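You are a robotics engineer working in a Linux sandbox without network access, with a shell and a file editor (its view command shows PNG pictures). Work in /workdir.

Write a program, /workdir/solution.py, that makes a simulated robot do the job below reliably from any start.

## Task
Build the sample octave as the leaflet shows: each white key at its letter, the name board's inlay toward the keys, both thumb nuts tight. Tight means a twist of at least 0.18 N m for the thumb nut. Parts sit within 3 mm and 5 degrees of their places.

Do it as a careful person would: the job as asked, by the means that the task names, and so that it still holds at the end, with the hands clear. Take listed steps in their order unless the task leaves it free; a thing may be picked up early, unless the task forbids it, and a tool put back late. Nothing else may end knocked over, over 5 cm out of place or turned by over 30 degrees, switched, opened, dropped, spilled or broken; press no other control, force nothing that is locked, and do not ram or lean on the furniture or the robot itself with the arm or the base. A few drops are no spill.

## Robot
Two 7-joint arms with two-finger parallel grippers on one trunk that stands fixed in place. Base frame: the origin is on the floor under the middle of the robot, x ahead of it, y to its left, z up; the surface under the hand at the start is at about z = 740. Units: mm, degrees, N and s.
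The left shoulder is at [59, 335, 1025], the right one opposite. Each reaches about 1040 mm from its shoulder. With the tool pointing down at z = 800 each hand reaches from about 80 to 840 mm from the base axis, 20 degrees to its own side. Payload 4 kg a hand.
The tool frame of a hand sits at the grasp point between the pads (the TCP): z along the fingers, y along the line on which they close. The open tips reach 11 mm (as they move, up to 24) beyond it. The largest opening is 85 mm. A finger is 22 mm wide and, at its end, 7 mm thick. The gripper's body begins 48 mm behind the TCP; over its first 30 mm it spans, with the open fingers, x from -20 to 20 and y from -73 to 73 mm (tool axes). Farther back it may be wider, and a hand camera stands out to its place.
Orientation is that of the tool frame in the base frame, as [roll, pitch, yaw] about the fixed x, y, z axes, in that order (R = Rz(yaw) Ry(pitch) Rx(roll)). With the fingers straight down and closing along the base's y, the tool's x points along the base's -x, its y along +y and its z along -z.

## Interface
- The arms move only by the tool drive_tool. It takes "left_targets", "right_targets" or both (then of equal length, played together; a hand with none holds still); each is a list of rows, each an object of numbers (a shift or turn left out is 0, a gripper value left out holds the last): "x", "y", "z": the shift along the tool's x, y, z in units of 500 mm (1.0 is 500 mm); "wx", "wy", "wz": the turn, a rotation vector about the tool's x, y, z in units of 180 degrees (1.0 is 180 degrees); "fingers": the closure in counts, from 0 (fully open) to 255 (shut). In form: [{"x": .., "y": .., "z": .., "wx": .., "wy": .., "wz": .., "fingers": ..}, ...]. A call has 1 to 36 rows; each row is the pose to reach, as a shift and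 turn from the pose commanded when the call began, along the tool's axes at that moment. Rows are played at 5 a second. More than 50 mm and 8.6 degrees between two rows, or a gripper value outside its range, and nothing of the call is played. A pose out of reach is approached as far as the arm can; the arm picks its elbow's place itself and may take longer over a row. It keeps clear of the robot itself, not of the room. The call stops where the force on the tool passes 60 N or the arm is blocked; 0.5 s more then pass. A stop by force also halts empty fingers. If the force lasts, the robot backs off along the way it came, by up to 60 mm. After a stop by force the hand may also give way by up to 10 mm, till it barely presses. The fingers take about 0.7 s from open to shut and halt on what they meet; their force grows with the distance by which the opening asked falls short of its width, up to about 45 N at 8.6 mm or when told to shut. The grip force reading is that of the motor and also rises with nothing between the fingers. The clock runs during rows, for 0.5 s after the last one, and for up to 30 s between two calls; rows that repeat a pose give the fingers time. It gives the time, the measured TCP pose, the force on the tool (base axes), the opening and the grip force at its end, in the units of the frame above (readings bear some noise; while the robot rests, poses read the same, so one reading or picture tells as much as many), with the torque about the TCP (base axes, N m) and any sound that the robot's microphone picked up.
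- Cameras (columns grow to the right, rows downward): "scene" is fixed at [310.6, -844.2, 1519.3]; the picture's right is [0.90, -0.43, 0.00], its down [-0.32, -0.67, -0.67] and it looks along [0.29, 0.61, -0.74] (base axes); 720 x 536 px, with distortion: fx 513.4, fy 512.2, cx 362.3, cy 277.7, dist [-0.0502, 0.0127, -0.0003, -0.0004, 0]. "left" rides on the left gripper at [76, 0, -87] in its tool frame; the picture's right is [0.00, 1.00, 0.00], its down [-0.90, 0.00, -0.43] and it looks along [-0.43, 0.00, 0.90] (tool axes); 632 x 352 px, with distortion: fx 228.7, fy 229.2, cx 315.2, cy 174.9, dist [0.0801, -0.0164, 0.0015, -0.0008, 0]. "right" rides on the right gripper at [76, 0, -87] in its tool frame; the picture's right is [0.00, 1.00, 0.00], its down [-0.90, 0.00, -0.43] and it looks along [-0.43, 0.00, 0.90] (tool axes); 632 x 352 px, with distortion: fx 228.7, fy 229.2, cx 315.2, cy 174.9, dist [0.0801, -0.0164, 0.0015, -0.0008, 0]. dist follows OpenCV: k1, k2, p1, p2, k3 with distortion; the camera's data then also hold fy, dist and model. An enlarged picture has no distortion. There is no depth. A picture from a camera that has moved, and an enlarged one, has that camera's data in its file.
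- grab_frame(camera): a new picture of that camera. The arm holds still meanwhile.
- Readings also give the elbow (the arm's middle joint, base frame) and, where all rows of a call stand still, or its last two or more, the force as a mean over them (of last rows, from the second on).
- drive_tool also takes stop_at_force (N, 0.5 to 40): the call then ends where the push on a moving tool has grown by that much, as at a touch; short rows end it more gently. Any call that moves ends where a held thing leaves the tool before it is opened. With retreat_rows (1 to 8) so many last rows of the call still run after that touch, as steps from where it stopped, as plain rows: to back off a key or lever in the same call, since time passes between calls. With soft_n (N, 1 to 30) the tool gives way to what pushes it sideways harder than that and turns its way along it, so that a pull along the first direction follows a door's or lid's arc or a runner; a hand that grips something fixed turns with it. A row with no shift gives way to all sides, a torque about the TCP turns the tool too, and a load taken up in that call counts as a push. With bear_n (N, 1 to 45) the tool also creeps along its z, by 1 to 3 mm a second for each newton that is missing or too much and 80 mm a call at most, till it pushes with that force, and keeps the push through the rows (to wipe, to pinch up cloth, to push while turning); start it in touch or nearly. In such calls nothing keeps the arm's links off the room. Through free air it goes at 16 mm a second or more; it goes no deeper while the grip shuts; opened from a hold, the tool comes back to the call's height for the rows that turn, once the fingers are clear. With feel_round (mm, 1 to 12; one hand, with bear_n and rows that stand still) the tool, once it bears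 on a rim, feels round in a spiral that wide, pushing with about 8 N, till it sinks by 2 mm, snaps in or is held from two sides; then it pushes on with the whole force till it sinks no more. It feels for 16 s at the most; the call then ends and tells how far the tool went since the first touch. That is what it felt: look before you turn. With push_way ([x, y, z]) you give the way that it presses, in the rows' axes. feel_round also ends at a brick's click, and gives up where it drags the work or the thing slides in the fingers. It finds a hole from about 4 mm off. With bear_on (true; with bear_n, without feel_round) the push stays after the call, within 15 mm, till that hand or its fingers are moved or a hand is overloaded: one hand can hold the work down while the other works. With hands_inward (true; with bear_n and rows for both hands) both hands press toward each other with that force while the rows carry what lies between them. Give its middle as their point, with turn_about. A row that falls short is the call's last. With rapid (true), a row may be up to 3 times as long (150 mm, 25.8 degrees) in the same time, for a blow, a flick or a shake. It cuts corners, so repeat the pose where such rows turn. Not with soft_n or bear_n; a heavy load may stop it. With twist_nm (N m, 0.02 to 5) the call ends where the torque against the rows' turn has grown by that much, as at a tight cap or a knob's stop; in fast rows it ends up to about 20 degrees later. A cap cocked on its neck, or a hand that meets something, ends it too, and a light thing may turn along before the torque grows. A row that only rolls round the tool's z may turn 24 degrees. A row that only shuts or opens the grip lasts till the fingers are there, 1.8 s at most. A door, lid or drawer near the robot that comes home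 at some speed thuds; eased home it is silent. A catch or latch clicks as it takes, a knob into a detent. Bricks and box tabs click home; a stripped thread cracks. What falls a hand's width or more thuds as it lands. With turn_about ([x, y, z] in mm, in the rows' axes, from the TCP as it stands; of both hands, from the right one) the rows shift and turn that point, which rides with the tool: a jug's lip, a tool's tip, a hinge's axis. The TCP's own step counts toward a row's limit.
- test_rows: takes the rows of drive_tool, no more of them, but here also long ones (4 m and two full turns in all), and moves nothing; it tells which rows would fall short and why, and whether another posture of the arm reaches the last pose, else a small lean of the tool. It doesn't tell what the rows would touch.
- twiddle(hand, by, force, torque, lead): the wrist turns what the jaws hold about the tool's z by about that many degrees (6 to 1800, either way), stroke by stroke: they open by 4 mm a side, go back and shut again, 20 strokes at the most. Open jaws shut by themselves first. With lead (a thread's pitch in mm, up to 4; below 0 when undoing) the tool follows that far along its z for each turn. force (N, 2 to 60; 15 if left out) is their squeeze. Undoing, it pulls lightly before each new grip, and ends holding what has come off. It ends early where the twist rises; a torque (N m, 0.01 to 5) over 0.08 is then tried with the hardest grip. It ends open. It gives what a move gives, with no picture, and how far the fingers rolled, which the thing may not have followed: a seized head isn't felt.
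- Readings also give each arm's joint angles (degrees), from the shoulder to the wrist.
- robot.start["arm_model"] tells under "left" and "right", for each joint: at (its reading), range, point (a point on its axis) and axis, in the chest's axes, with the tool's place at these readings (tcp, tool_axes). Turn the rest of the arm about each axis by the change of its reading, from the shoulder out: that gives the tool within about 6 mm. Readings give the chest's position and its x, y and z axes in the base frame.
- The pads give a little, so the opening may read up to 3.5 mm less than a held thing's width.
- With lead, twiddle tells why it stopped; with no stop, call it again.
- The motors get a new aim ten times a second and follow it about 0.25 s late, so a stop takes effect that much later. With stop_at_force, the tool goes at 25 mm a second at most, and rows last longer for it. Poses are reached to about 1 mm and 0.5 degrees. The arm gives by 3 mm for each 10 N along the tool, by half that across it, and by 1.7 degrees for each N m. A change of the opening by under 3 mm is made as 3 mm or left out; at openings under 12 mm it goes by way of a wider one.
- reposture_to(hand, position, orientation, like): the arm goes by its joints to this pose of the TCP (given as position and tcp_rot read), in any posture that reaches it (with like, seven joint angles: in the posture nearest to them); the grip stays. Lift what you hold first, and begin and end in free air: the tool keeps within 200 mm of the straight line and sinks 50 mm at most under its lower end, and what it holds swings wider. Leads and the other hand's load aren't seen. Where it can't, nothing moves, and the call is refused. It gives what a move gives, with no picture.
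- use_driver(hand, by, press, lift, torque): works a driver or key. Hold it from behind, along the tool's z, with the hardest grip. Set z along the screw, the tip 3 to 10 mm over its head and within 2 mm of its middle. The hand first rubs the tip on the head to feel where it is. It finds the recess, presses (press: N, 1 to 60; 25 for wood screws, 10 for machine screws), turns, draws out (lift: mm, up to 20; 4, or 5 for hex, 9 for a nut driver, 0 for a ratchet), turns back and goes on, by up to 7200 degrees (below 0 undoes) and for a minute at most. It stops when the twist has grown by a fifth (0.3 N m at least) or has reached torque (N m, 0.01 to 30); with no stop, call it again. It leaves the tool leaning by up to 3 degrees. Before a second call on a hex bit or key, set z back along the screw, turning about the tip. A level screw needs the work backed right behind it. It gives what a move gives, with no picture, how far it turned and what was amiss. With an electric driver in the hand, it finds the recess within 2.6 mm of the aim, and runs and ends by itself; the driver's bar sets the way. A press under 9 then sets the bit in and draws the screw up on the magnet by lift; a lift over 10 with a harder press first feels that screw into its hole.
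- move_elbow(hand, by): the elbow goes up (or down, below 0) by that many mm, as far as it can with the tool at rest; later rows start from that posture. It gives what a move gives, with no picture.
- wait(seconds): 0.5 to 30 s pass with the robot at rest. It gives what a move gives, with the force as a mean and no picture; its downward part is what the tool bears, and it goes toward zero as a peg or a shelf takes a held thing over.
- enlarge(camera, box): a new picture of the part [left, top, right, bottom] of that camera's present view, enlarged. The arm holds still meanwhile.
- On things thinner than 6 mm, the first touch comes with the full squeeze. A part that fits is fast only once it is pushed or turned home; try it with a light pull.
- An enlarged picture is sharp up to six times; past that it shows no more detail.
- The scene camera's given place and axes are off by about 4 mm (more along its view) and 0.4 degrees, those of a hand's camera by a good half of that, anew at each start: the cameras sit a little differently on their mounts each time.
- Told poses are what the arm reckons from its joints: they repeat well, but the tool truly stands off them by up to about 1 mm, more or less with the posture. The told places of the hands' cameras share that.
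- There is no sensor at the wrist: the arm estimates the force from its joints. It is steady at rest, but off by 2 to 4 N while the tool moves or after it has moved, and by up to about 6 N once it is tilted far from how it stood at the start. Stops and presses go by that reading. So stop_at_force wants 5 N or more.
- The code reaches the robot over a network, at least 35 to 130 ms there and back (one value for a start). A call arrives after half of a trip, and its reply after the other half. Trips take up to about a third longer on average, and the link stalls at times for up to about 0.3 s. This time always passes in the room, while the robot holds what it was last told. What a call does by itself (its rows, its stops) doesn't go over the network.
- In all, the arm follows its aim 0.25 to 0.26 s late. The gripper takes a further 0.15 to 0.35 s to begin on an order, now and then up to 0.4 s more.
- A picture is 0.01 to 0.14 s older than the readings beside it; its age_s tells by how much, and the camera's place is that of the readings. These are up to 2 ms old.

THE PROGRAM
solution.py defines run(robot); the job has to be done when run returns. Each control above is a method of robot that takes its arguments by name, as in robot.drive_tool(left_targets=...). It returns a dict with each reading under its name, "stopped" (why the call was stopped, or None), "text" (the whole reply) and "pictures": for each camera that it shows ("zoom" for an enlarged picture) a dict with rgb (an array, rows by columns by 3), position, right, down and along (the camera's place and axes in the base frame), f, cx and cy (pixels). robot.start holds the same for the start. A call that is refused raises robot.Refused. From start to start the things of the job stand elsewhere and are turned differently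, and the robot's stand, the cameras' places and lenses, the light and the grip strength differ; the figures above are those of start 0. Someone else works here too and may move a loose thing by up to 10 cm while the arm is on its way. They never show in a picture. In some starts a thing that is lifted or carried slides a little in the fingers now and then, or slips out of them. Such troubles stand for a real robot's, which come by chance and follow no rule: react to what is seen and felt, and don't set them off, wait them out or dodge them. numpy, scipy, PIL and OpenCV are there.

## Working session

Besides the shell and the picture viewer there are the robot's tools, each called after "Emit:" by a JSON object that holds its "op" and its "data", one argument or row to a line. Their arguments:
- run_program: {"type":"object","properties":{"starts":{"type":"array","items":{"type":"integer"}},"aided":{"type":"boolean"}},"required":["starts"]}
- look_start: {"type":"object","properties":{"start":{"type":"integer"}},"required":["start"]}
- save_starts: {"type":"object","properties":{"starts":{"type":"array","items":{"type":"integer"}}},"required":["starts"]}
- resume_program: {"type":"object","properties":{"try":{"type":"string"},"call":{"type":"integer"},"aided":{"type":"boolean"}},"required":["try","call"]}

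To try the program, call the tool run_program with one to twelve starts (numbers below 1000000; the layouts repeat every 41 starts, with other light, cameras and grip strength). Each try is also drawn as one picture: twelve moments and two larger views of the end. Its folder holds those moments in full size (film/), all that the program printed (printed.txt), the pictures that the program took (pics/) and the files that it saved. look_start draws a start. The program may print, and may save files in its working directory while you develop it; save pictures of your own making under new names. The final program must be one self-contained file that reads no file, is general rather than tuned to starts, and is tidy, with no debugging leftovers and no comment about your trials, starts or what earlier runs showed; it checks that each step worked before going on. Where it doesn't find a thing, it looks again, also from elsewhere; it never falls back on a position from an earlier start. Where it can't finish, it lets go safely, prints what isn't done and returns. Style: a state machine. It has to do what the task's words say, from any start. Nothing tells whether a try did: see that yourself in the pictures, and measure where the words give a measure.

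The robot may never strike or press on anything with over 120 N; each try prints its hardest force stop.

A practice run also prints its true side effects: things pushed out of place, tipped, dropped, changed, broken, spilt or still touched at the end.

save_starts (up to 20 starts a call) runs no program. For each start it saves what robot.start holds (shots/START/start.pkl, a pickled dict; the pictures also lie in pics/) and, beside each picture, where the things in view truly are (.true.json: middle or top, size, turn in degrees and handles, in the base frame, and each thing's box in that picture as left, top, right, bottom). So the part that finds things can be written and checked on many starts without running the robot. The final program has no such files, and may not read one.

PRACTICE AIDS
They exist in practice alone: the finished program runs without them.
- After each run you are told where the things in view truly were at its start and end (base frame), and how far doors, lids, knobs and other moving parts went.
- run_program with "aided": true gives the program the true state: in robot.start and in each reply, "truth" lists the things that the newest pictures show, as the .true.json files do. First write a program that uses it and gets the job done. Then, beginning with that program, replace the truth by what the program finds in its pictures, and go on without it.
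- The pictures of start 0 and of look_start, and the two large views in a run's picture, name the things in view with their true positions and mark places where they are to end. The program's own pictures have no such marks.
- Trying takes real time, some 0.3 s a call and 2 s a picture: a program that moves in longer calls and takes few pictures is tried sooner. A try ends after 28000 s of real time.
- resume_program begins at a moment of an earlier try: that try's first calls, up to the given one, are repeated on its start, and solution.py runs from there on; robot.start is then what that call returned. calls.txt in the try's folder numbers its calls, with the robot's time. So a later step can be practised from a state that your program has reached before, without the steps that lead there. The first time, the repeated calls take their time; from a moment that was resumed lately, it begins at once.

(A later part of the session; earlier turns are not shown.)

```bash
cd /workdir; cat src/i_job.py
```

```text
# --------------------------------------------------------------------------------------- job

class State(Enum):
    UNFOLD = auto()
    CALIBRATE = auto()
    SURVEY = auto()
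    CHOOSE = auto()
    APPROACH = auto()
    GRIP = auto()
    DRAW = auto()
    LIFT = auto()
    CARRY = auto()
    AIM = auto()
    LOWER = auto()
    SCREW = auto()
    RELEASE = auto()
    CHECK = auto()
    RECOVER = auto()
    FINISH = auto()
    DONE = auto()


PAD_VIEWS = ((500, 330), (540, 420), (580, 240))
SURVEY_ROWS = ((760, 42), (660, 25), (560, 12), (480, -6))
SURVEY_COLUMNS = {"left": (540, 370, 200, 30), "right": (-140, -310, -480, -650)}
SURVEY_SHIFTS = (0, 55, -55)
MOST_TRIES, MOST_SURVEYS, MOST_SEARCHES = 8, 30, 3
NUT_TORQUE, NUT_PITCH, LEAST_NUT_TURNS, MOST_TWIDDLES = 0.3, 1.0, 3.5, 7
SEATED = 6.5
MOST_MISSES = 2


class Job:
    """The state machine: each state is a method that returns the next state."""

    def __init__(self, robot):
        self.arms, self.bench = Arms(robot), Bench()
        self.planner = Planner(self.bench)
        self.transfer = None
        self.hold = None
        self.likeness = None
        self.target = None
        self.misses = 0
        self.surveys = 0
        self.searches = 0

    def run(self, state=State.UNFOLD):
        while state is not State.DONE:
            try:
                state = getattr(self, state.name.lower())()
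            except Trouble as trouble:
                print(f"{state.name.lower()}: {trouble}")
                state = State.FINISH if state is State.RECOVER else State.RECOVER

    # ---- helpers

    def go(self, hand, end, opening):
        """Takes an empty hand to a pose, over whatever is in the way."""
        wide = max(opening, self.arms.opening(hand))
        self.arms.move(hand, *self.planner.route(hand, self.arms.tool(hand), end, wide), end, opening=opening)

    def rest(self, hand):
        if np.linalg.norm((self.arms.tool(hand) - rest_pose(hand))[:3, 3]) > 30:
            self.go(hand, rest_pose(hand), 85)
        if self.arms.wound_up(hand):
            self.arms.unfold(hand)

    def look_over_table(self, shift):
        """Pictures of the whole table, both hands moving abreast."""
        views = []
        for row, (x, tilt) in enumerate(SURVEY_ROWS):
            for column in (0, 1, 2, 3) if row % 2 == 0 else (3, 2, 1, 0):
                routes = {}
                for hand in HANDS:
                    tool = attitude(0, tilt)
                    tool[:3, 3] = (x, SURVEY_COLUMNS[hand][column] + shift, 1120) - tool[:3, :3] @ CAMERA_PLACE
                    routes[hand] = [tool]
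                self.arms.travel(routes, opening=85)
                views += [self.arms.look(hand, FAR_VIEW) for hand in HANDS]
        return views

    def find_frame_in(self, view, *scene):
        """The frame's pose as this view shows it, errors of the view included."""
        frame = self.bench.frame
        seen = Body(frame.shape, frame.pose)
        scene = [*self.bench.bodies(frame, self.transfer.part), *scene]
        sweep(seen, [view], scene, {0: (6, 1.5), 1: (6, 1.5), 5: (1.5, 0.75)}, (170, 0, 0))
        if fit([seen], [view], scene, (3, 3, 1, 0.1, 0.1, 1), pivot=(170, 0, DECK)) < SHOWS_WELL:
            raise Trouble("the frame is not where it was")
        frame.pose = upright(*seen.pose[:2, 3], TABLE, yaw_of(seen.pose))
        return seen.pose

    def measure_hold(self, view):
        """Finds where the part lies in the fingers; it may have slid, and a key's tail may have sunk."""
        part = self.transfer.part
        hold, shown = self.likeness.find(view)
        if shown < (0.36 if part.kind in (NATURAL, SHARP) else 0.15):
            raise Trouble(f"the {part.name} doesn't show in the hand as it was gripped")
        self.hold = hold
        return Body(part.shape, view.tool @ inverse(hold))

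    def confirm(self, view, extent):
        """Fits the part to be taken; the more often a survey has found it, the less has to show."""
        part = self.transfer.part
        if settle(part, [view], self.bench.bodies(), extent) < SHOWS_WELL - 0.04 * (part.tries - 1):
            raise Trouble(f"the {part.name} is not where it was")

    def holding(self):
        part, grip = self.transfer[:2]
        return abs(self.arms.opening(grip.hand) - part.kind.width) < 3.5

    # ---- states

    def unfold(self):
        for hand in reversed(HANDS):
            self.arms.unfold(hand)
        return State.CALIBRATE

    def calibrate(self):
        """Learns how each camera sits on its hand, from the finger pads in its picture."""
        for hand in HANDS:
            for x, y in PAD_VIEWS:
                self.arms.move(hand, pose((x, y * SIDE[hand], 1030)) @ attitude(0, 15), opening=85)
                if align_camera(self.arms.look(hand)):
                    break
        return State.SURVEY

    def survey(self):
        self.surveys += 1
        if self.surveys > MOST_SURVEYS:
            return State.FINISH
        views = self.look_over_table(SURVEY_SHIFTS[(self.surveys - 1) % len(SURVEY_SHIFTS)])
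        for camera in self.arms.cameras.values():
            camera.gain = colour_gain([view for view in views if view.camera is camera])
        first = self.bench.room is None
        self.searches += 1
        if not self.bench.find_frame(views):
            return State.SURVEY if self.searches < MOST_SEARCHES else State.FINISH
        if first:
            fit([self.bench.frame], views, [], ON_TABLE, cameras=list(self.arms.cameras.values()))
            self.bench.find_frame(views)
        self.bench.find_parts()
        if len(self.bench.loose()) < len(self.bench.to_do) and self.searches < MOST_SEARCHES:
            return State.SURVEY
        return State.CHOOSE

    def choose(self):
        if not self.bench.to_do or self.bench.to_do[0].tries >= MOST_TRIES:
            return State.FINISH
        part = self.bench.to_do[0]
        if part.pose is None:
            return State.SURVEY if self.searches < MOST_SEARCHES else State.FINISH
        frame = self.bench.frame
        self.transfer = None if self.bench.built or frame.tries >= MOST_TRIES else self.planner.frame_transfer()
        (frame if self.transfer else part).tries += 1
        self.transfer = self.transfer or self.planner.next_transfer(part)
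        if self.transfer is None:
            print(f"choose: there is no way to take the {part.name}")
            return State.SURVEY if self.searches < MOST_SEARCHES else State.FINISH
        self.misses = self.searches = 0
        return State.APPROACH

    def approach(self):
        """Hovers over the part and makes sure that it and its neighbours are where they were."""
        part, grip = self.transfer[:2]
        for hand in HANDS:
            if hand != grip.hand or self.arms.wound_up(hand):
                self.rest(hand)
        self.go(grip.hand, raised(part.pose @ grip.tool, HOVER), grip.opening)
        view = self.arms.look(grip.hand)
        self.confirm(view, 6)
        return State.CHOOSE if part.kind is NATURAL and self.bench.reread(part, view) else State.GRIP

    def grip(self):
        part, grip = self.transfer[:2]
        if self.arms.feel(grip.hand, part.pose @ grip.tool, 8) > 2.5:
            raise Trouble(f"the hand met something on its way to the {part.name}")
        self.arms.set_fingers(grip.hand, 0)
        if self.transfer.drawn and self.arms.opening(grip.hand) > part.kind.width - 3.5:
            return State.DRAW
        if not self.holding():
            raise Trouble(f"the fingers did not close on the {part.name}")
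        view = self.arms.look(grip.hand)
        self.confirm(view, 2)
        self.likeness = Likeness(part, view, moved(grip.tool, (0, 0, fingertip(part.kind.width) - 5)))
        self.hold = self.likeness.hold
        return State.LIFT

    def draw(self):
        """Slides the frame, or a part that is too far out to be lifted, over the table."""
        part, grip, target = self.transfer[:3]
        start = self.arms.tool(grip.hand)
        self.arms.drive({grip.hand: way(grip.hand, start, target @ inverse(part.pose) @ start, 0.25)})
        drawn = self.arms.tool(grip.hand) @ inverse(start) @ part.pose
        part.pose = upright(*drawn[:2, 3], part.pose[2, 3], yaw_of(drawn))
        if part is not self.bench.frame:
            return State.RECOVER
        self.arms.set_fingers(grip.hand, grip.opening)
        self.arms.move(grip.hand, lifted(grip.hand, self.arms.tool(grip.hand), 110), pace=0.6)
        self.find_frame_in(self.arms.look(grip.hand))
        return State.CHOOSE

    def hover_over(self, target):
        """The tool's pose with the part just clear of all that lies round its target."""
        part, obstacles = self.transfer.part, self.bench.boxes(self.transfer.part)
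        heights = np.arange(110, 9, -2.0)
        clear = [clearance(Body(part.shape, raised(target, height)).boxes(), obstacles) > 6.5 for height in heights]
        return raised(target @ self.hold, heights[max(np.argmin([*clear, False]) - 1, 0)])

    def route_from(self, start):
        part, grip, target = self.transfer[:3]
        return self.planner.route(grip.hand, start, self.hover_over(target), part.kind.width, part, self.hold)

    def lift(self):
        """Raises the part straight up, and sees how it hangs before it passes over anything."""
        hand = self.transfer.grip.hand
        start = raised(self.arms.tool(hand), 20)
        top = self.route_from(start)[0]
        self.arms.move(hand, start, pace=0.25)
        self.arms.move(hand, top, pace=0.7)
        self.measure_hold(self.arms.look(hand))
        return State.CARRY

    def carry(self):
        part, grip = self.transfer[:2]
        self.arms.move(grip.hand, *self.route_from(self.arms.tool(grip.hand)), pace=0.7)
        if not self.holding():
            raise Trouble(f"the {part.name} left the fingers")
        return State.AIM

    def aim(self):
        """Measures the held part and the frame in one picture, and lines the part up."""
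        part, grip, target, seat = self.transfer[:4]
        for _ in range(3):
            view, tool = self.arms.look(grip.hand), self.arms.tool(grip.hand)
            held = self.measure_hold(view)
            if seat is not None:
                target = self.find_frame_in(view, held) @ seat
            self.target = target @ self.hold
            hover = self.hover_over(target)
            self.arms.move(grip.hand, hover, pace=0.4)
            change = inverse(tool) @ hover
            if np.linalg.norm(change[:3, 3]) < 6 and np.linalg.norm(turn_of(change)) < 1.5:
                break
        return State.LOWER

    def lower(self):
        part, grip, _, seat, release = self.transfer[:5]
        start = self.arms.tool(grip.hand)
        if part.kind is NUT and seat is not None:
            self.arms.feel(grip.hand, self.target, 6)
            return State.SCREW
        short = self.arms.feel(grip.hand, raised(self.target, release - (0 if release else 2)), 8)
        if not self.holding():
            raise Trouble(f"the {part.name} left the fingers")
        if short < 5:
            return State.RELEASE
        self.misses += 1
        self.arms.move(grip.hand, start, pace=0.3)
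        if self.misses == MOST_MISSES:
            raise Trouble(f"the {part.name} doesn't go home")
        return State.AIM

    def screw(self):
        """Runs the nut down its stud; one that is tight too soon sits askew and is run off again."""
        part, grip = self.transfer[:2]
        rolled = 0.0
        for _ in range(MOST_TWIDDLES):
            reply = self.arms.call("twiddle", hand=grip.hand, by=1500, force=20, torque=NUT_TORQUE, lead=NUT_PITCH)
            rolled += abs(reply["fingers rolled"])
            if "rose to the torque" in reply["text"]:
                break
        else:
            raise Trouble(f"the {part.name} doesn't get tight")
        if rolled > 360 * LEAST_NUT_TURNS:
            return State.RELEASE
        self.arms.call("twiddle", hand=grip.hand, by=-min(rolled + 360, 1800), force=45, lead=-NUT_PITCH)
        self.arms.set_fingers(grip.hand, 0)
        raise Trouble(f"the {part.name} got tight too soon")

    def release(self):
        part, grip, target, seat = self.transfer[:4]
        self.arms.set_fingers(grip.hand, grip.opening if seat is None else part.kind.width + 4)
        self.hold, part.pose = None, target if seat is None else self.bench.frame.pose @ seat
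        self.arms.move(grip.hand, raised(self.arms.tool(grip.hand), HOVER), pace=0.4)
        if seat is not None:
            return State.CHECK
        return State.RECOVER if self.misses else State.CHOOSE

    def check(self):
        """Looks at the part from the side, where a part that sits too high shows out of line."""
        part, grip, _, seat = self.transfer[:4]
        middle = moved(part.pose, part.shape.middle)
        corners = np.vstack([part.shape.low, part.shape.high])
        yaw = 0 if part.kind is NUT else heading(grip.hand, part.pose @ grip.tool)[0]
        tools = (viewpoint(grip.hand, middle, 230, yaw, roll * SIDE[grip.hand]) for roll in (-24, 24, -12, 12, 0))
        for tool in [tool for tool in tools if tool is not None][:3]:
            self.go(grip.hand, tool, 85)
            view = self.arms.look(grip.hand)
            part.pose = place = self.find_frame_in(view, part) @ seat
            sweep(part, [view], self.bench.bodies(), {2: (14, 1.5), 4: (4, 0.5)})
            shown = fit([part], [view], self.bench.bodies(), (1, 0.2, 4, 0.2, 2, 0.1))
            error = np.linalg.norm(moved(part.pose, corners) - moved(place, corners), axis=1).max()
            if shown > SHOWS_WELL and error < SEATED:
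                if part.kind is BOARD and inlay_side(part, [view], self.bench.bodies()) < -0.2:
                    part.pose = place @ upright(0, 0, 0, 180)
                else:
                    self.bench.build_on(part, seat)
                return State.CHOOSE
        if shown < SHOWS_WELL:
            raise Trouble(f"the {part.name} doesn't show in its place")
        print(f"check: the {part.name} is {error:.0f} mm off its seat")
        return State.CHOOSE

    def recover(self):
        """Puts back what the hand still holds, failing that sets it down, and gets the hand clear."""
        if self.transfer is None:
            return State.SURVEY
        part, grip = self.transfer[:2]
        if self.hold is not None and self.holding():
            if self.transfer.target is not part.pose:
                self.transfer, self.misses = Transfer(part, grip, part.pose), 1
                return State.CARRY
            tool = self.arms.tool(grip.hand)
            self.arms.feel(grip.hand, raised(tool, (part.pose @ grip.tool - tool)[2, 3]), 8)
        self.hold = None
        self.arms.set_fingers(grip.hand, max(grip.opening, self.arms.opening(grip.hand)))
        tool = self.arms.tool(grip.hand)
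        self.arms.move(grip.hand, *(lifted(grip.hand, tool, height) for height in (HOVER, 2 * HOVER)), pace=0.4)
        self.rest(grip.hand)
        self.transfer = None
        return State.SURVEY

    def finish(self):
        for hand in HANDS if self.bench.frame.pose is not None else ():
            try:
                self.rest(hand)
            except Trouble as trouble:
                print(f"finish: {trouble}")
        if self.bench.to_do:
            print("Not done:", ", ".join(part.name for part in self.bench.to_do))
        else:
            print("The octave is built.")
        return State.DONE


def run(robot):
    Job(robot).run()
```

```bash
cd /workdir; cat src/g_arms.py src/h_plan.py
```

```text
# -------------------------------------------------------------------------------------- arms

UPPER_ARM, FOREARM, WRIST = 421.0, 314.0, 310.0
LONGEST_SPAN = 724.0
CAMERA_PLACE = np.array([76.0, 0.0, -87.0])
CAMERA_AIM = unit(np.array([-0.32, 0.0, 0.95]))
WHOLE_VIEW, FAR_VIEW = (0, 0, 632, 352), (136, 20, 496, 220)
SHUT = 255


class Trouble(Exception):
    """Something didn't go as planned; the robot has to get clear and look afresh."""


def attitude(yaw, tilt=0.0, roll=0.0):
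    """Fingers down and the camera towards `yaw`; with a tilt the fingers point that way, too."""
    return pose(turn=(0, 0, yaw)) @ pose(turn=(roll, 0, 0)) @ pose(turn=(0, -tilt, 0)) @ np.diag([1.0, -1, -1, 1])


def shoulder_to_wrist(hand, tool):
    return tool[:3, 3] - WRIST * tool[:3, 2] - (59, 335 * SIDE[hand], 1025)


def heading(hand, tool):
    """The yaw of the tool, counted within the range of the wrist, and its angle to the arm."""
    arm = shoulder_to_wrist(hand, tool)
    bearing = np.degrees(np.arctan2(arm[1], arm[0]))
    twist = wrapped(np.degrees(np.arctan2(tool[0, 1], -tool[1, 1])) - bearing)
    return bearing + twist, twist


def reaches(hand, tool):
    """Whether the arm gets there with its elbow up and its wrist neither straight nor wound up."""
    arm = shoulder_to_wrist(hand, tool)
    span = np.linalg.norm(arm)
    if not 300 < span < LONGEST_SPAN - 6 or arm[0] < 60 or abs(heading(hand, tool)[1]) > 152:
        return False
    forearm = np.arcsin(arm[2] / span) - np.arccos((span ** 2 + FOREARM ** 2 - UPPER_ARM ** 2) / (2 * span * FOREARM))
    fingers = np.arctan2(tool[2, 2], tool[:2, 2] @ unit(arm[:2]))
    return 4 < np.degrees(forearm - fingers) < 108


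def lifted(hand, tool, height):
    """The pose that much higher, drawn in towards the shoulder if the arm is too short for it."""
    tool = raised(tool, height)
    arm = shoulder_to_wrist(hand, tool)
    excess = np.linalg.norm(arm[:2]) - np.sqrt(max(LONGEST_SPAN ** 2 - arm[2] ** 2, 0))
    return pose(-max(excess, 0) * unit(arm * (1, 1, 0))) @ tool if height > 0 else tool


def between(hand, start, end, shares):
    """Poses on the straight way, turning about the vertical the way round that the wrist can."""
    yaws = [heading(hand, tool)[0] for tool in (start, end)]
    leans = [pose(turn=(0, 0, -yaw)) @ tool for yaw, tool in zip(yaws, (start, end))]
    change = turn_of(inverse(leans[0]) @ leans[1])
    poses = []
    for share in shares:
        tool = pose(turn=(0, 0, yaws[0] + share * (yaws[1] - yaws[0]))) @ leans[0] @ pose(turn=share * change)
        tool[:3, 3] = start[:3, 3] + share * (end[:3, 3] - start[:3, 3])
        poses.append(tool)
    return poses


def way(hand, start, end, pace):
    """A pose for each row of a move that begins and ends gently; pace 1 is the arm's fastest."""
    samples = [start, *between(hand, start, end, (0.25, 0.5, 0.75, 1))]
    turn = sum(np.linalg.norm(turn_of(inverse(a) @ b)) for a, b in zip(samples, samples[1:]))
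    rows = max(np.linalg.norm(end[:3, 3] - start[:3, 3]) / 47, turn / 8) / pace
    if rows <= 1:
        return [end]
    speeds = np.r_[0.5, np.ones(int(np.ceil(rows)) - 1), 0.5]
    return between(hand, start, end, np.cumsum(speeds) / speeds.sum())


def rows_for(start, poses):
    steps = (inverse(start) @ tool for tool in poses)
    return [dict(zip(("x", "y", "z", "wx", "wy", "wz"), map(float, np.r_[step[:3, 3] / 500, turn_of(step) / 180])))
            for step in steps]


def viewpoint(hand, target, distance, yaw=0.0, roll=0.0):
    """A pose within reach from which the hand's camera looks down at the target, or None."""
    for tilt in (18, 8, 28, -2, 38, -12, 48):
        tool = attitude(yaw, tilt, roll)
        tool[:3, 3] = target - tool[:3, :3] @ (CAMERA_PLACE + distance * CAMERA_AIM)
        if reaches(hand, tool):
            return tool
    return None


def rest_pose(hand):
    return pose((470, 520 * SIDE[hand], 1030)) @ attitude(0, 10)


class Arms:
    """The robot's controls, in poses."""

    def __init__(self, robot):
        self.robot, self.reading = robot, robot.start
        self.cameras = {hand: Camera() for hand in HANDS}

    def call(self, control, **arguments):
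        try:
            self.reading = {**self.reading, **getattr(self.robot, control)(**arguments)}
        except self.robot.Refused as refusal:
            raise Trouble(f"{control} was refused: {refusal}") from None
        return self.reading

    def tool(self, hand):
        turn = Rotation.from_euler("xyz", self.reading[f"{hand}_tcp_rot"], degrees=True)
        return pose(self.reading[f"{hand}_position"], turn.as_rotvec(degrees=True))

    def opening(self, hand):
        return float(self.reading[f"{hand}_width"])

    def unfold(self, hand):
        """Brings the arm to rest in its working posture, elbow up and camera on the far side."""
        self.call("reposture_to", hand=hand, position=rest_pose(hand)[:3, 3].tolist(), orientation=[180, -10, 0],
                  like=[-27 * SIDE[hand], 10, 0, 105, 0, 55, 0])

    def wound_up(self, hand):
        """Whether the arm has drifted from its working posture."""
        angles = self.reading[f"{hand}_joint angles"]
        return angles[1] < 0 or abs(angles[2]) > 45

    def drive(self, ways, opening=None, **options):
        """Plays the poses given for each hand; returns why that was stopped, if it was."""
        length = max(map(len, ways.values())) + 1
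        ways = {hand: poses + poses[-1:] * (length - len(poses)) for hand, poses in ways.items()}
        for chunk in np.array_split(np.arange(length), 1 + length // 23):
            targets = {f"{hand}_targets": rows_for(self.tool(hand), [poses[k] for k in chunk])
                       for hand, poses in ways.items()}
            if opening is not None:
                for rows in targets.values():
                    rows[0]["fingers"] = closure(opening)
            if self.call("drive_tool", **targets, **options)["stopped"]:
                return self.reading["stopped"]
        return None

    def travel(self, routes, pace=1.0, opening=None):
        """Takes each hand through its waypoints in free air."""
        ways = {}
        for hand, route in routes.items():
            stops = [self.tool(hand), *route]
            ways[hand] = [tool for a, b in zip(stops, stops[1:]) for tool in way(hand, a, b, pace)]
        stopped = self.drive(ways, opening)
        if stopped:
            raise Trouble(stopped)
        for hand, route in routes.items():
            miss = inverse(self.tool(hand)) @ route[-1]
            if np.linalg.norm(miss[:3, 3]) > 12 or np.linalg.norm(turn_of(miss)) > 4:
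                raise Trouble(f"the {hand} arm fell short")

    def move(self, hand, *route, pace=1.0, opening=None):
        self.travel({hand: route}, pace, opening)

    def feel(self, hand, target, force):
        """Moves slowly until the target or a touch; returns how far above the target it ends."""
        self.drive({hand: way(hand, self.tool(hand), target, 0.12)}, stop_at_force=force)
        return self.tool(hand)[2, 3] - target[2, 3]

    def set_fingers(self, hand, opening):
        self.call("drive_tool", **{f"{hand}_targets": [{"fingers": closure(opening)}]})

    def look(self, hand, window=WHOLE_VIEW):
        picture = self.call("enlarge", camera=hand, box=list(window))["pictures"]["zoom"]
        return View(picture, self.cameras[hand], Body(hand_shape(round(self.opening(hand))), self.tool(hand)))


def closure(opening):
    """The finger counts for an opening in mm."""
    return int(round(np.interp(opening, (0, 11.2, 21.2, 31.5, 45.2, 65.2, 85), (SHUT, 220, 190, 160, 120, 60, 0))))


# ---------------------------------------------------------------------------------- planning

HOVER, SAG, UNKNOWN_HEIGHT = 62.0, 10.0, 85.0
TILTS = (0, 8, -8, 16, -16, 24, -24, 32, -32, 40, -40, 48, 56)

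# tool: the pose of the TCP in the part's axes. seat: the target in the frame's axes, or None
# for a place on the table. release: how far above the target the fingers have to let go.
# drawn: whether the part slides there on the table.
Grip = namedtuple("Grip", "hand tool opening cost")
Transfer = namedtuple("Transfer", "part grip target seat release drawn", defaults=(None, 0, False))


def hand_boxes(tool, opening):
    return Body(hand_shape(round(opening)), tool).boxes()


@lru_cache(maxsize=None)
def grips(kind, shape, spots=None):
    """Every grip that a part offers, the surest first."""
    axes = upright(NATURAL_PIN + 8.85, 0, 0, 90) if kind is FRAME else np.eye(4)
    own, found = Body(shape, np.eye(4)).boxes(), []
    for (rank, x), (shallow, (level, most_tilt)) in itertools.product(enumerate(spots or kind.spots), enumerate(kind.levels)):
        top = shape.top(moved(axes, (x, 0, 0))[:2])
        for yaw, tilt in itertools.product(range(0, 360, 45 if kind is NUT else 180), TILTS):
            corner = 10 * np.clip(tilt / 24, -1, 1)
            tool = axes @ pose((x, 0, level)) @ attitude(yaw, tilt) @ pose((corner, 0, -fingertip(kind.width)))
            if abs(tilt) <= most_tilt and top > level + 6.5 and clearance(hand_boxes(tool, 85), own) > 0:
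                end_hidden = kind in (RAIL, BLOCK, SLIP, BOARD) and (x > 0) != (yaw == 0)
                cost = 3 * rank + abs(tilt) / 3 + (tilt < 0) + 2 * shallow + 9 * end_hidden
                found += [Grip(hand, tool, kind.width + spare, cost + extra)
                          for hand in HANDS for spare, extra in ((14, 0), (8, 2), (5, 7))]
    return sorted(found, key=lambda grip: grip.cost)


def in_reach(grip, where):
    return all(reaches(grip.hand, raised(where @ grip.tool, height)) for height in (0, HOVER + 15))


def can_grip(part, grip, where, obstacles):
    """Whether the hand can come down on the part at that pose with its fingers open."""
    return in_reach(grip, where) and all(
        clearance(hand_boxes(raised(where @ grip.tool, height), grip.opening), obstacles) > 1.5
        for height in (0, 25, 50))


def release_height(part, grip, target, obstacles):
    """How far above its seat the part must be let go for the fingers to stay clear, or None."""
    if not in_reach(grip, target) or part.kind is NUT and abs(grip.tool[2, 2]) < 0.999:
        return None
    for height in (0, 3, 6, 9.2, 10.5):
        boxes = hand_boxes(raised(target @ grip.tool, height + part.kind.give), part.kind.width + 2)
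        if clearance(boxes, obstacles) > 0.5:
            return height
    return None


class Planner:
    """Finds the next transfer that brings a part nearer to its seat."""

    def __init__(self, bench):
        self.bench = bench

    def picks(self, part, *without):
        obstacles = self.bench.boxes(part, *without)
        return [grip for grip in grips(part.kind, part.shape) if can_grip(part, grip, part.pose, obstacles)]

    def fittings(self, part, choice):
        """The transfers onto the frame that these grips allow, the best first."""
        obstacles, rated = self.bench.boxes(part), []
        for grip, seat in itertools.product(choice, part.seats):
            target = self.bench.frame.pose @ seat
            release = release_height(part, grip, target, obstacles)
            if release is not None:
                turn = heading(grip.hand, target @ grip.tool)[0] - heading(grip.hand, part.pose @ grip.tool)[0]
                strain = sum(np.linalg.norm(shoulder_to_wrist(grip.hand, where @ grip.tool)) / 150
                             + abs(heading(grip.hand, where @ grip.tool)[1]) / 40 for where in (part.pose, target))
                rated.append((grip.cost + release / 2 + abs(turn) / 60 + strain,
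                              Transfer(part, grip, target, seat, release)))
        return [transfer for _, transfer in sorted(rated, key=lambda item: item[0])]

    def free_places(self, part, yaws):
        """Places on the table with room for the part, the nearest first."""
        obstacles, here = self.bench.boxes(part), part.pose[:3, 3]
        berth = 20 + part.shape.high[:, 2].max() / 3
        places = [upright(x, y, TABLE, yaw) for x in range(260, 760, 40) for y in range(-720, 721, 40) for yaw in yaws]
        for place in sorted(places, key=lambda place: np.linalg.norm(place[:3, 3] - here)):
            body = Body(part.shape, place)
            if self.bench.has_room(body) and clearance(body.boxes(), obstacles, 60) > berth:
                yield place

    def set_down(self, part, choice, yaws, suits):
        """A transfer with one of these grips to the nearest free place that suits, or None."""
        obstacles = self.bench.boxes(part)
        for place in self.free_places(part, yaws):
            grip = next((grip for grip in choice if can_grip(part, grip, place, obstacles)), None)
            if grip is not None and suits(place):
                return Transfer(part, grip, place)
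        return None

    def next_transfer(self, part):
        choice = self.picks(part)
        if not choice:
            return self.make_way(part) or self.draw_out(part)
        direct = self.fittings(part, choice)
        if direct and direct[0].grip.cost < 14:
            return direct[0]
        return self.by_way_of_table(part, choice) or (direct[0] if direct else None)

    def by_way_of_table(self, part, choice):
        """Sets the part down where it can be gripped anew in a way that suits its seat."""
        obstacles = self.bench.boxes(part)
        sure = [grip for grip in grips(part.kind, part.shape) if grip.cost < 8]
        second = [transfer.grip for transfer in self.fittings(part, sure)]
        own, final = yaw_of(part.pose), yaw_of(self.bench.frame.pose @ part.seats[0])
        return self.set_down(part, choice[:90], (own, final, final + 90, final - 90), lambda place: any(
            can_grip(part, grip, place, obstacles) for grip in second[:60]))

    def make_way(self, part):
        """Moves aside the loose part that keeps the hand from this one, or else one of its huddle."""
        others = [other for other in self.bench.loose() if other is not part]
        others.sort(key=lambda other: clearance(other.boxes(), part.boxes(), 150))
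        huddle = [other for other in others if clearance(other.boxes(), part.boxes(), 150) < 80]
        for movers in [[other] for other in others[:4]] + [huddle]:
            for wanted in self.picks(part, *movers)[:1]:
                needed = hand_boxes(part.pose @ wanted.tool, wanted.opening)
                transfer = next(filter(None, (self.aside(other, needed) for other in movers)), None)
                if transfer:
                    return transfer
        return None

    def draw_out(self, part):
        """Slides a part that can't be lifted where it lies: by an end, or askew if it is too far out."""
        others, everything = self.bench.boxes(part, self.bench.stand), self.bench.boxes()
        least_gap = min(3, clearance(part.boxes(), others) - 1)
        plain = grips(part.kind, part.shape)
        ends, tips = (grips(part.kind, part.shape, tuple(part.shape.middle[0] + (part.shape.size[0] / 2 - inset) * side
                                                         for side in (-1, 1))) for inset in (22, -2))
        for skew, grip in itertools.chain(itertools.product([0], plain + ends + tips),
                                          itertools.product((15, -15, 25, -25, 35, -35, 45, -45), plain + ends)):
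            swing = pose(grip.tool[:3, 3]) @ upright(0, 0, 0, skew) @ pose(-grip.tool[:3, 3])
            askew = grip._replace(tool=swing @ grip.tool, opening=85 if skew else grip.opening + 12)
            if not can_grip(part, askew, part.pose, everything):
                continue
            inward = -unit(shoulder_to_wrist(grip.hand, part.pose @ askew.tool) * (1, 1, 0))
            for direction in (inward, np.sign(grip.tool[0, 3]) * part.pose[:3, 0]):
                for distance in range(0, 250, 25):
                    target = pose(distance * direction) @ part.pose @ swing
                    stages = [Body(part.shape, stage).boxes() for stage in (target, target @ swing)]
                    if clearance(np.vstack(stages), others) < least_gap or not in_reach(askew, target @ inverse(swing)):
                        break
                    if any(can_grip(part, second, target, others) for second in plain if second.cost < 16):
                        return Transfer(part, askew, target, drawn=True)
        return None

    def aside(self, part, needed):
        """A transfer that takes the part well clear of the boxes that are needed."""
        own = yaw_of(part.pose)
        return self.set_down(part, self.picks(part)[:90], (own, own + 90, own - 90),
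                             lambda place: clearance(Body(part.shape, place).boxes(), needed, 30) > 25)

    def frame_transfer(self):
        """Draws the frame near enough for upright hands to reach all over it; None if it is."""
        frame = self.bench.frame
        nuts = [part.pose[1, 3] - frame.pose[1, 3] for part in self.bench.loose() if part.kind is NUT]
        turner = "left" if sum(nuts) > 0 else "right"
        needs = [(turner, (POST_X, side * FLANK_Y, 125)) for side in (1, -1) if nuts]
        needs += [(hand, (NATURAL_PIN - 20, -75 * SIDE[hand], 125)) for hand in HANDS]
        for distance in range(0, 300, 10):
            if all(np.linalg.norm(shoulder_to_wrist(
                    hand, pose(moved(frame.pose, point) - (distance, 0, 0)) @ attitude(0))) < 692
                    for hand, point in needs):
                break
        if distance < 30:
            return None
        obstacles, options = self.bench.boxes(frame, *self.bench.leaflets), []
        for aside in sorted(range(-40, 41, 8), key=abs):
            sweep_boxes = np.vstack([Body(frame.shape, pose((-distance * k / 8, aside * k / 8, 0)) @ frame.pose).boxes()[:1]
                                     for k in range(1, 9)])
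            options.append((clearance(sweep_boxes, obstacles), pose((-distance, aside, 0)) @ frame.pose, sweep_boxes))
        gap, target, sweep_boxes = max(options, key=lambda option: option[0])
        if gap < 2:
            return self.aside(min(self.bench.loose(), key=lambda part: clearance(part.boxes(), sweep_boxes)), sweep_boxes)
        choice = [grip for grip in self.picks(frame) if in_reach(grip, target)]
        if not choice:
            return None
        return Transfer(frame, min(choice, key=lambda grip: grip.cost + abs(heading(
            grip.hand, target @ grip.tool)[1]) / 40), target, drawn=True)

    def route(self, hand, start, end, opening, part=None, hold=None):
        """Waypoints up and across, no higher than the hand and what it holds need."""
        obstacles = self.bench.boxes(part)
        shares = np.linspace(0, 1, 4 + int(np.linalg.norm(end[:3, 3] - start[:3, 3]) / 25
                                           + abs(heading(hand, end)[0] - heading(hand, start)[0]) / 6))
        for level in np.arange(min(start[2, 3], end[2, 3]), TABLE + 330, 12):
            above = [lifted(hand, tool, max(level - tool[2, 3], 0)) for tool in (start, end)]
            tools = between(hand, *above, shares)
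            loads = [Body(part.shape, raised(tool @ inverse(hold), -SAG)) for tool in tools if part is not None]
            boxes = [hand_boxes(tool, opening) for tool in tools] + [load.boxes() for load in loads]
            if clearance(np.vstack(boxes), obstacles) > 5.5 and all(
                    load.pose[2, 3] > TABLE + UNKNOWN_HEIGHT or self.bench.has_room(load) for load in loads):
                return above
        raise Trouble("there is no free way")
```

```bash
cd /workdir; cat src/d_vision.py
```

```text
# ------------------------------------------------------------------------------------ vision

SHOWS_WELL = 0.45
BLACK, BRASS, BROWN = (PAINTS.index(paint) for paint in ("black", "brass", "brown"))
PADS_FROM_CAMERA = (0, 29, 115)
CAMERA_SLACK = (0.01, 0.01, 0.01, 0.03, 0.03, 0.03)


class Camera:
    """What has been learnt of a hand camera: its pose on the tool and its colour gain."""

    def __init__(self):
        self.mount = None
        self.gain = np.ones(3)


class View:
    """A picture without distortion, with its camera and the hand that bears it and shows in it."""

    def __init__(self, picture, camera, hand):
        self.image = cv2.GaussianBlur(np.ascontiguousarray(picture["rgb"], np.uint8), (0, 0), 0.7)
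        self.camera, self.hand, self.tool = camera, hand, hand.pose
        self.focal = float(picture["f"])
        self.centre = np.array([picture["cx"], picture["cy"]], float)
        if camera.mount is None:
            axes = Rotation.from_matrix(np.transpose([picture["right"], picture["down"], picture["along"]]))
            camera.mount = inverse(self.tool) @ pose(picture["position"], axes.as_rotvec(degrees=True))

    @property
    def pose(self):
        return self.tool @ self.camera.mount

    def project(self, points):
        local = moved(inverse(self.pose), points)
        return self.centre + self.focal * local[..., :2] / np.maximum(local[..., 2:], 1e-3)

    def rays(self, pixels):
        local = np.concatenate([(pixels - self.centre) / self.focal, np.ones((len(pixels), 1))], 1)
        return unit(local @ self.pose[:3, :3].T)

    def shows(self, pixels, border=3):
        return ((pixels > border) & (pixels < np.array(self.image.shape[1::-1]) - 1 - border)).all(-1)

    def colours(self, pixels):
        """The colours, freed of the camera's cast, at an array of rows by columns of pixels."""
        spots = np.clip(pixels, -9, 9999).astype(np.float32)
        found = cv2.remap(self.image, spots, None, cv2.INTER_LINEAR, borderMode=cv2.BORDER_REPLICATE)
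        return found / self.camera.gain.astype(np.float32)

    def cast(self, bodies, rays):
        """For each ray the distance to what it should meet, its paint and its colour.

        Black lacquer mirrors the table when it is seen at a glancing angle.
        """
        origin = self.pose[:3, 3]
        distance = (TABLE - origin[2]) / np.minimum(rays[:, 2], -1e-6)
        paint, normal = np.full(len(rays), PAINTS.index("table")), np.tile([0.0, 0, 1], (len(rays), 1))
        for body in (*bodies, self.hand):
            axes = body.pose[:3, :3]
            far, its_paint, its_normal = body.shape.cast(moved(inverse(body.pose), origin), rays @ axes)
            nearer = far < distance
            distance[nearer], paint[nearer] = far[nearer], its_paint[nearer]
            normal[nearer] = its_normal[nearer] @ axes.T
        colour = np.array(list(COLOURS.values()))[paint] * (0.4 + 0.6 * np.clip(normal[:, 2:], 0, 1))
        gloss = (paint == BLACK) * (1 - abs((rays * normal).sum(1))) ** 3
        return distance, paint, colour + gloss[:, None] * (COLOURS["table"] - colour)


class Outline:
    """The stations of a body's edges that a view should show, and the colour step across each."""

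    def __init__(self, body, view, scene):
        self.body, self.view = body, view
        stations, eye = body.shape.stations, view.pose[:3, 3]
        sight = moved(inverse(body.pose), eye) - stations[:, 0]
        front = np.einsum("nfk,nk->nf", stations[:, 2:], sight) > 0
        crease = (stations[:, 2] * stations[:, 3]).sum(1) < 0.7
        usable = (front[:, 0] != front[:, 1]) | (front.all(1) & crease)
        self.index = np.flatnonzero(usable & view.shows(view.project(moved(body.pose, stations[:, 0])), 5))
        points, pixels, across = self.locate()
        rays = view.rays(np.vstack([pixels, pixels - 1.2 * across, pixels + 1.2 * across]))
        others = [other for other in scene if other is not body]
        distance, paint, colour = (np.split(values, 3) for values in view.cast([body, *others], rays))
        step = colour[2] - colour[1]
        keep = ((distance[0] > np.linalg.norm(points - eye, axis=1) - 0.7)
                & (paint[1] > 0) & (paint[2] > 0) & (np.linalg.norm(step, axis=1) > 50))
        self.index, self.step, self.level = self.index[keep], step[keep], (colour[1] + colour[2]).sum(1)[keep]
        self.glossy = ((paint[1] != paint[2]) & np.isin(paint[1:], (BLACK, BRASS)).any(0))[keep]

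    def locate(self):
        """The stations in the room and in the picture, and a pace across each edge.

        The pace is a pixel, or more from so near that the errors of the model would show.
        """
        stations = self.body.shape.stations[self.index]
        points = moved(self.body.pose, stations[:, 0])
        pixels = self.view.project(points)
        along = unit(self.view.project(moved(self.body.pose, stations[:, 0] + 0.1 * stations[:, 1])) - pixels)
        pace = np.hypot(1, 0.5 * self.view.focal / np.linalg.norm(points - self.view.pose[:3, 3], axis=1))
        return points, pixels, along[:, ::-1] * (1, -1) * pace[:, None]

    def rise(self, before, after, which):
        """The share of its step that each station shows, in a shadow too; gloss may show any colour."""
        step, light = self.step[which], np.clip((before + after).sum(2) / self.level[which], 0.6, 1)
        share = np.einsum("pnk,nk->pn", after - before, step) / (step ** 2).sum(1) / light
        contrast = np.linalg.norm(np.log((after + 20) / (before + 20)), axis=2) / 1.8
        return np.where(self.glossy[which], np.maximum(share, contrast), share)

    def match(self, radius):
        """How many paces across each edge the picture shows its step, and how surely."""
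        _, pixels, across = self.locate()
        shifts = np.arange(-radius - 1.5, radius + 1.6, 0.5)
        line, along = pixels + shifts[:, None, None] * across, across[:, ::-1] * (1, -1)
        profile = sum(self.view.colours(line + k * along) for k in (-1, 0, 1)) / 3
        rise = self.rise(profile[:-4], profile[4:], slice(None)).T
        before, here, after, shifts = rise[:, :-2], rise[:, 1:-1], rise[:, 2:], shifts[3:-3]
        peaks = np.where((here >= before) & (here > after), np.clip(here, 0, 0.7), 0)
        best = (np.arange(len(pixels)), (peaks * np.exp(-(shifts / radius) ** 2)).argmax(1))
        bend = np.minimum(before[best] - 2 * here[best] + after[best], -1e-6)
        offset = shifts[best[1]] + np.clip(0.25 * (before[best] - after[best]) / bend, -0.25, 0.25)
        return offset, np.clip(peaks[best] / 0.25 - 0.4, 0, 1)

    def support(self, poses):
        """For each of many poses of the body, the sum of the steps shown at its stations."""
        every = slice(None, None, 1 + len(self.index) // 250)
        margin, stations = 2.1 * self.locate()[2][every], self.body.shape.stations[self.index[every], 0]
        pixels = self.view.project(stations @ poses[:, :3, :3].transpose(0, 2, 1) + poses[:, None, :3, 3])
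        rise = self.rise(self.view.colours(pixels - margin), self.view.colours(pixels + margin), every)
        return np.clip(rise, -0.2, 0.6).sum(1) * every.step

    def slopes(self, frame):
        """How the stations move across their edges with a small motion in the axes of `frame`."""
        points, _, across = self.locate()
        camera, across = self.view.pose, across / (across ** 2).sum(1, keepdims=True)
        local = moved(inverse(camera), points)
        inward = -(across * local[:, :2]).sum(1, keepdims=True) / local[:, 2:]
        gradient = np.hstack([across, inward]) * self.view.focal / local[:, 2:]
        gradient = gradient @ camera[:3, :3].T @ frame[:3, :3]
        return np.hstack([gradient, np.radians(np.cross(moved(inverse(frame), points), gradient))])


def outlines(bodies, views, scene):
    found = (Outline(body, view, scene) for body in bodies for view in views)
    return [outline for outline in found if len(outline.index) > 3]


def pose_grid(where, ranges, pivot):
    """Motions in a body's axes, and the poses that they give. Ranges: (extent, step) by freedom."""
    axes = [np.arange(-extent, extent + step / 2, step) for extent, step in
            (ranges.get(freedom, (0, 1)) for freedom in range(6))]
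    grid = np.array(list(itertools.product(*axes)), float)
    motions = np.tile(np.eye(4), (len(grid), 1, 1))
    motions[:, :3, :3] = Rotation.from_rotvec(grid[:, 3:], degrees=True).as_matrix()
    motions[:, :3, 3] = grid[:, :3] + pivot - motions[:, :3, :3] @ np.asarray(pivot, float)
    return grid, where @ motions


def sweep(body, views, scene, ranges, pivot=(0, 0, 0)):
    """Moves the body to the pose of a grid that shows best."""
    seen = outlines([body], views, scene)
    if seen:
        poses = pose_grid(body.pose, ranges, pivot)[1]
        body.pose = poses[sum(outline.support(poses) for outline in seen).argmax()]


def fit(bodies, views, scene, slack, radii=(5, 3, 2, 2), pivot=(0, 0, 0), cameras=()):
    """Fits the poses of bodies, and the mounts of `cameras`, to the edges in the views.

    `slack` tells how far a pose may be expected to change along and about the body's own axes.
    Returns the share of the expected edges that show, lengthwise or crosswise, whichever is less.
    """
    owners = [*bodies, *cameras]
    stiffness = 1 / np.concatenate([slack] * len(bodies) + [CAMERA_SLACK] * len(cameras)) ** 2
    change, hinge, pads = np.zeros(len(stiffness)), pose(pivot), pose(PADS_FROM_CAMERA)
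    for number, radius in enumerate(radii):
        if number % 2 == 0:
            seen = outlines(bodies, views, scene)
        if not seen:
            return 0.0
        rows, offsets, trust = [], [], []
        for outline in seen:
            slopes = np.zeros((len(outline.index), len(owners), 6))
            slopes[:, owners.index(outline.body)] = outline.slopes(outline.body.pose @ hinge)
            if outline.view.camera in cameras:
                slopes[:, owners.index(outline.view.camera)] = -outline.slopes(outline.view.pose @ pads)
            offset, sure = outline.match(radius)
            rows.append(slopes.reshape(len(slopes), -1))
            offsets.append(offset)
            trust.append(sure)
        rows, offsets, trust = np.vstack(rows), np.concatenate(offsets), np.concatenate(trust)
        step = np.zeros(len(change))
        for scale in (radius, radius / 2, radius / 3, radius / 3):
            weight = trust / (1 + ((offsets - rows @ step) / scale) ** 2)
            step = np.linalg.solve(rows.T @ (weight[:, None] * rows) + np.diag(stiffness),
                                   rows.T @ (weight * offsets) - stiffness * change)
        change += step
        for owner, motion in zip(owners, step.reshape(-1, 2, 3)):
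            if owner in cameras:
                owner.mount = owner.mount @ pads @ pose(*motion) @ inverse(pads)
            else:
                owner.pose = owner.pose @ hinge @ pose(*motion) @ inverse(hinge)
    shown = trust / (1 + ((offsets - rows @ step) / 1.5) ** 6)
    lengthwise = np.concatenate([abs(one.body.shape.stations[one.index, 1, 0]) > 0.7 for one in seen])
    return float(min(shown.mean(), *((shown[part].sum() + 2) / (part.sum() + 2) for part in (lengthwise, ~lengthwise))))


def align_camera(view):
    """Shifts the camera's mount until the finger pads show where they are, if they show well."""
    pads = view.hand
    sweep(pads, [view], [], {0: (8, 1), 1: (6, 1), 2: (9, 1)})
    if fit([pads], [view], [], (4, 4, 4, 0.01, 0.01, 0.01)) < SHOWS_WELL:
        return False
    view.camera.mount = inverse(pads.pose) @ view.pose
    return True


def edge_field(view):
    """The direction of the edge at each pixel, as a doubled angle that fades with it, and its power."""
    level = np.log(np.float32(view.image) + 25)
    right, down = (cv2.Sobel(level, cv2.CV_32F, *order, scale=1 / 8) for order in ((1, 0), (0, 1)))
    power = (right ** 2 + down ** 2).sum(2)
    field = np.dstack([(right ** 2 - down ** 2).sum(2), 2 * (right * down).sum(2)])
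    return field / (power + 0.08 ** 2)[..., None], power


class Likeness:
    """The edges that show on a part just gripped; they tell later how it has slid in the fingers."""

    def __init__(self, body, view, pinch):
        self.hold, self.pinch = inverse(body.pose) @ view.tool, pinch
        field, power = edge_field(view)
        crests = [power >= cv2.dilate(power, np.ones(size)) for size in ((1, 3), (3, 1))]
        crests[0][::2] = False
        strong = np.where(field[..., 0] > 0, *crests) & (np.linalg.norm(field, axis=2) > 0.4)
        pixels, eye = np.argwhere(strong)[:, ::-1], view.pose[:3, 3]

        def around(thing, margin):
            """What the rays through and round the pixels meet on a body."""
            return map(np.array, zip(*(
                thing.shape.cast(moved(inverse(thing.pose), eye), view.rays(pixels + shift) @ thing.pose[:3, :3])
                for shift in margin * np.array([(0, 0), (1, 0), (-1, 0), (0, 1), (0, -1)]))))

        distance, to_hand = next(around(body, 2)).min(0), next(around(view.hand, 4)).min(0)
        _, paints, normals = around(body, 4)
        highlight = (paints == BLACK).all(0) & (normals == normals[0]).all((0, 2))
        on = view.shows(pixels) & ~highlight & (distance + 40 < np.minimum(to_hand, 400))
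        self.points = moved(inverse(body.pose), eye + view.rays(pixels[on]) * distance[on, None])
        self.directions = unit(field[pixels[on, 1], pixels[on, 0]])
        crosswise = self.directions[:, 0] < 0
        self.weights = np.where(crosswise, 0.65 / max(crosswise.sum(), 1), 0.35 / max((~crosswise).sum(), 1))

    def shown(self, view, field, poses):
        """For each of many poses of the part, the share of its edges that the view shows."""
        pixels = view.project(self.points @ poses[:, :3, :3].transpose(0, 2, 1) + poses[:, None, :3, 3])
        found = cv2.remap(field, np.float32(pixels), None, cv2.INTER_LINEAR)
        return np.clip(np.einsum("pnk,nk->pn", found, self.directions), 0, 1) @ self.weights

    def find(self, view):
        """The hold that suits the view best; no slide, or one straight down, is the likelier."""
        field, unmoved = edge_field(view)[0], view.tool @ inverse(self.hold)
        best, slide = unmoved, np.zeros(6)
        for ranges in ({0: (16, 1), 2: (18, 1.5), 4: (20, 2)}, {0: (1, 0.25), 2: (1.5, 0.5), 4: (2, 0.5)}):
            grid, poses = pose_grid(best, ranges, self.pinch)
            shown = np.concatenate([self.shown(view, field, some) for some in np.array_split(poses, 20)])
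            doubt = np.sqrt(abs(slide + grid)) @ (0.06, 0, 0.02, 0, 0.06, 0) + 0.03 * np.maximum(slide + grid, 0)[:, 2]
            choice = (shown - doubt).argmax()
            best, slide = poses[choice], slide + grid[choice]
        return inverse(best) @ view.tool, shown[choice]
```

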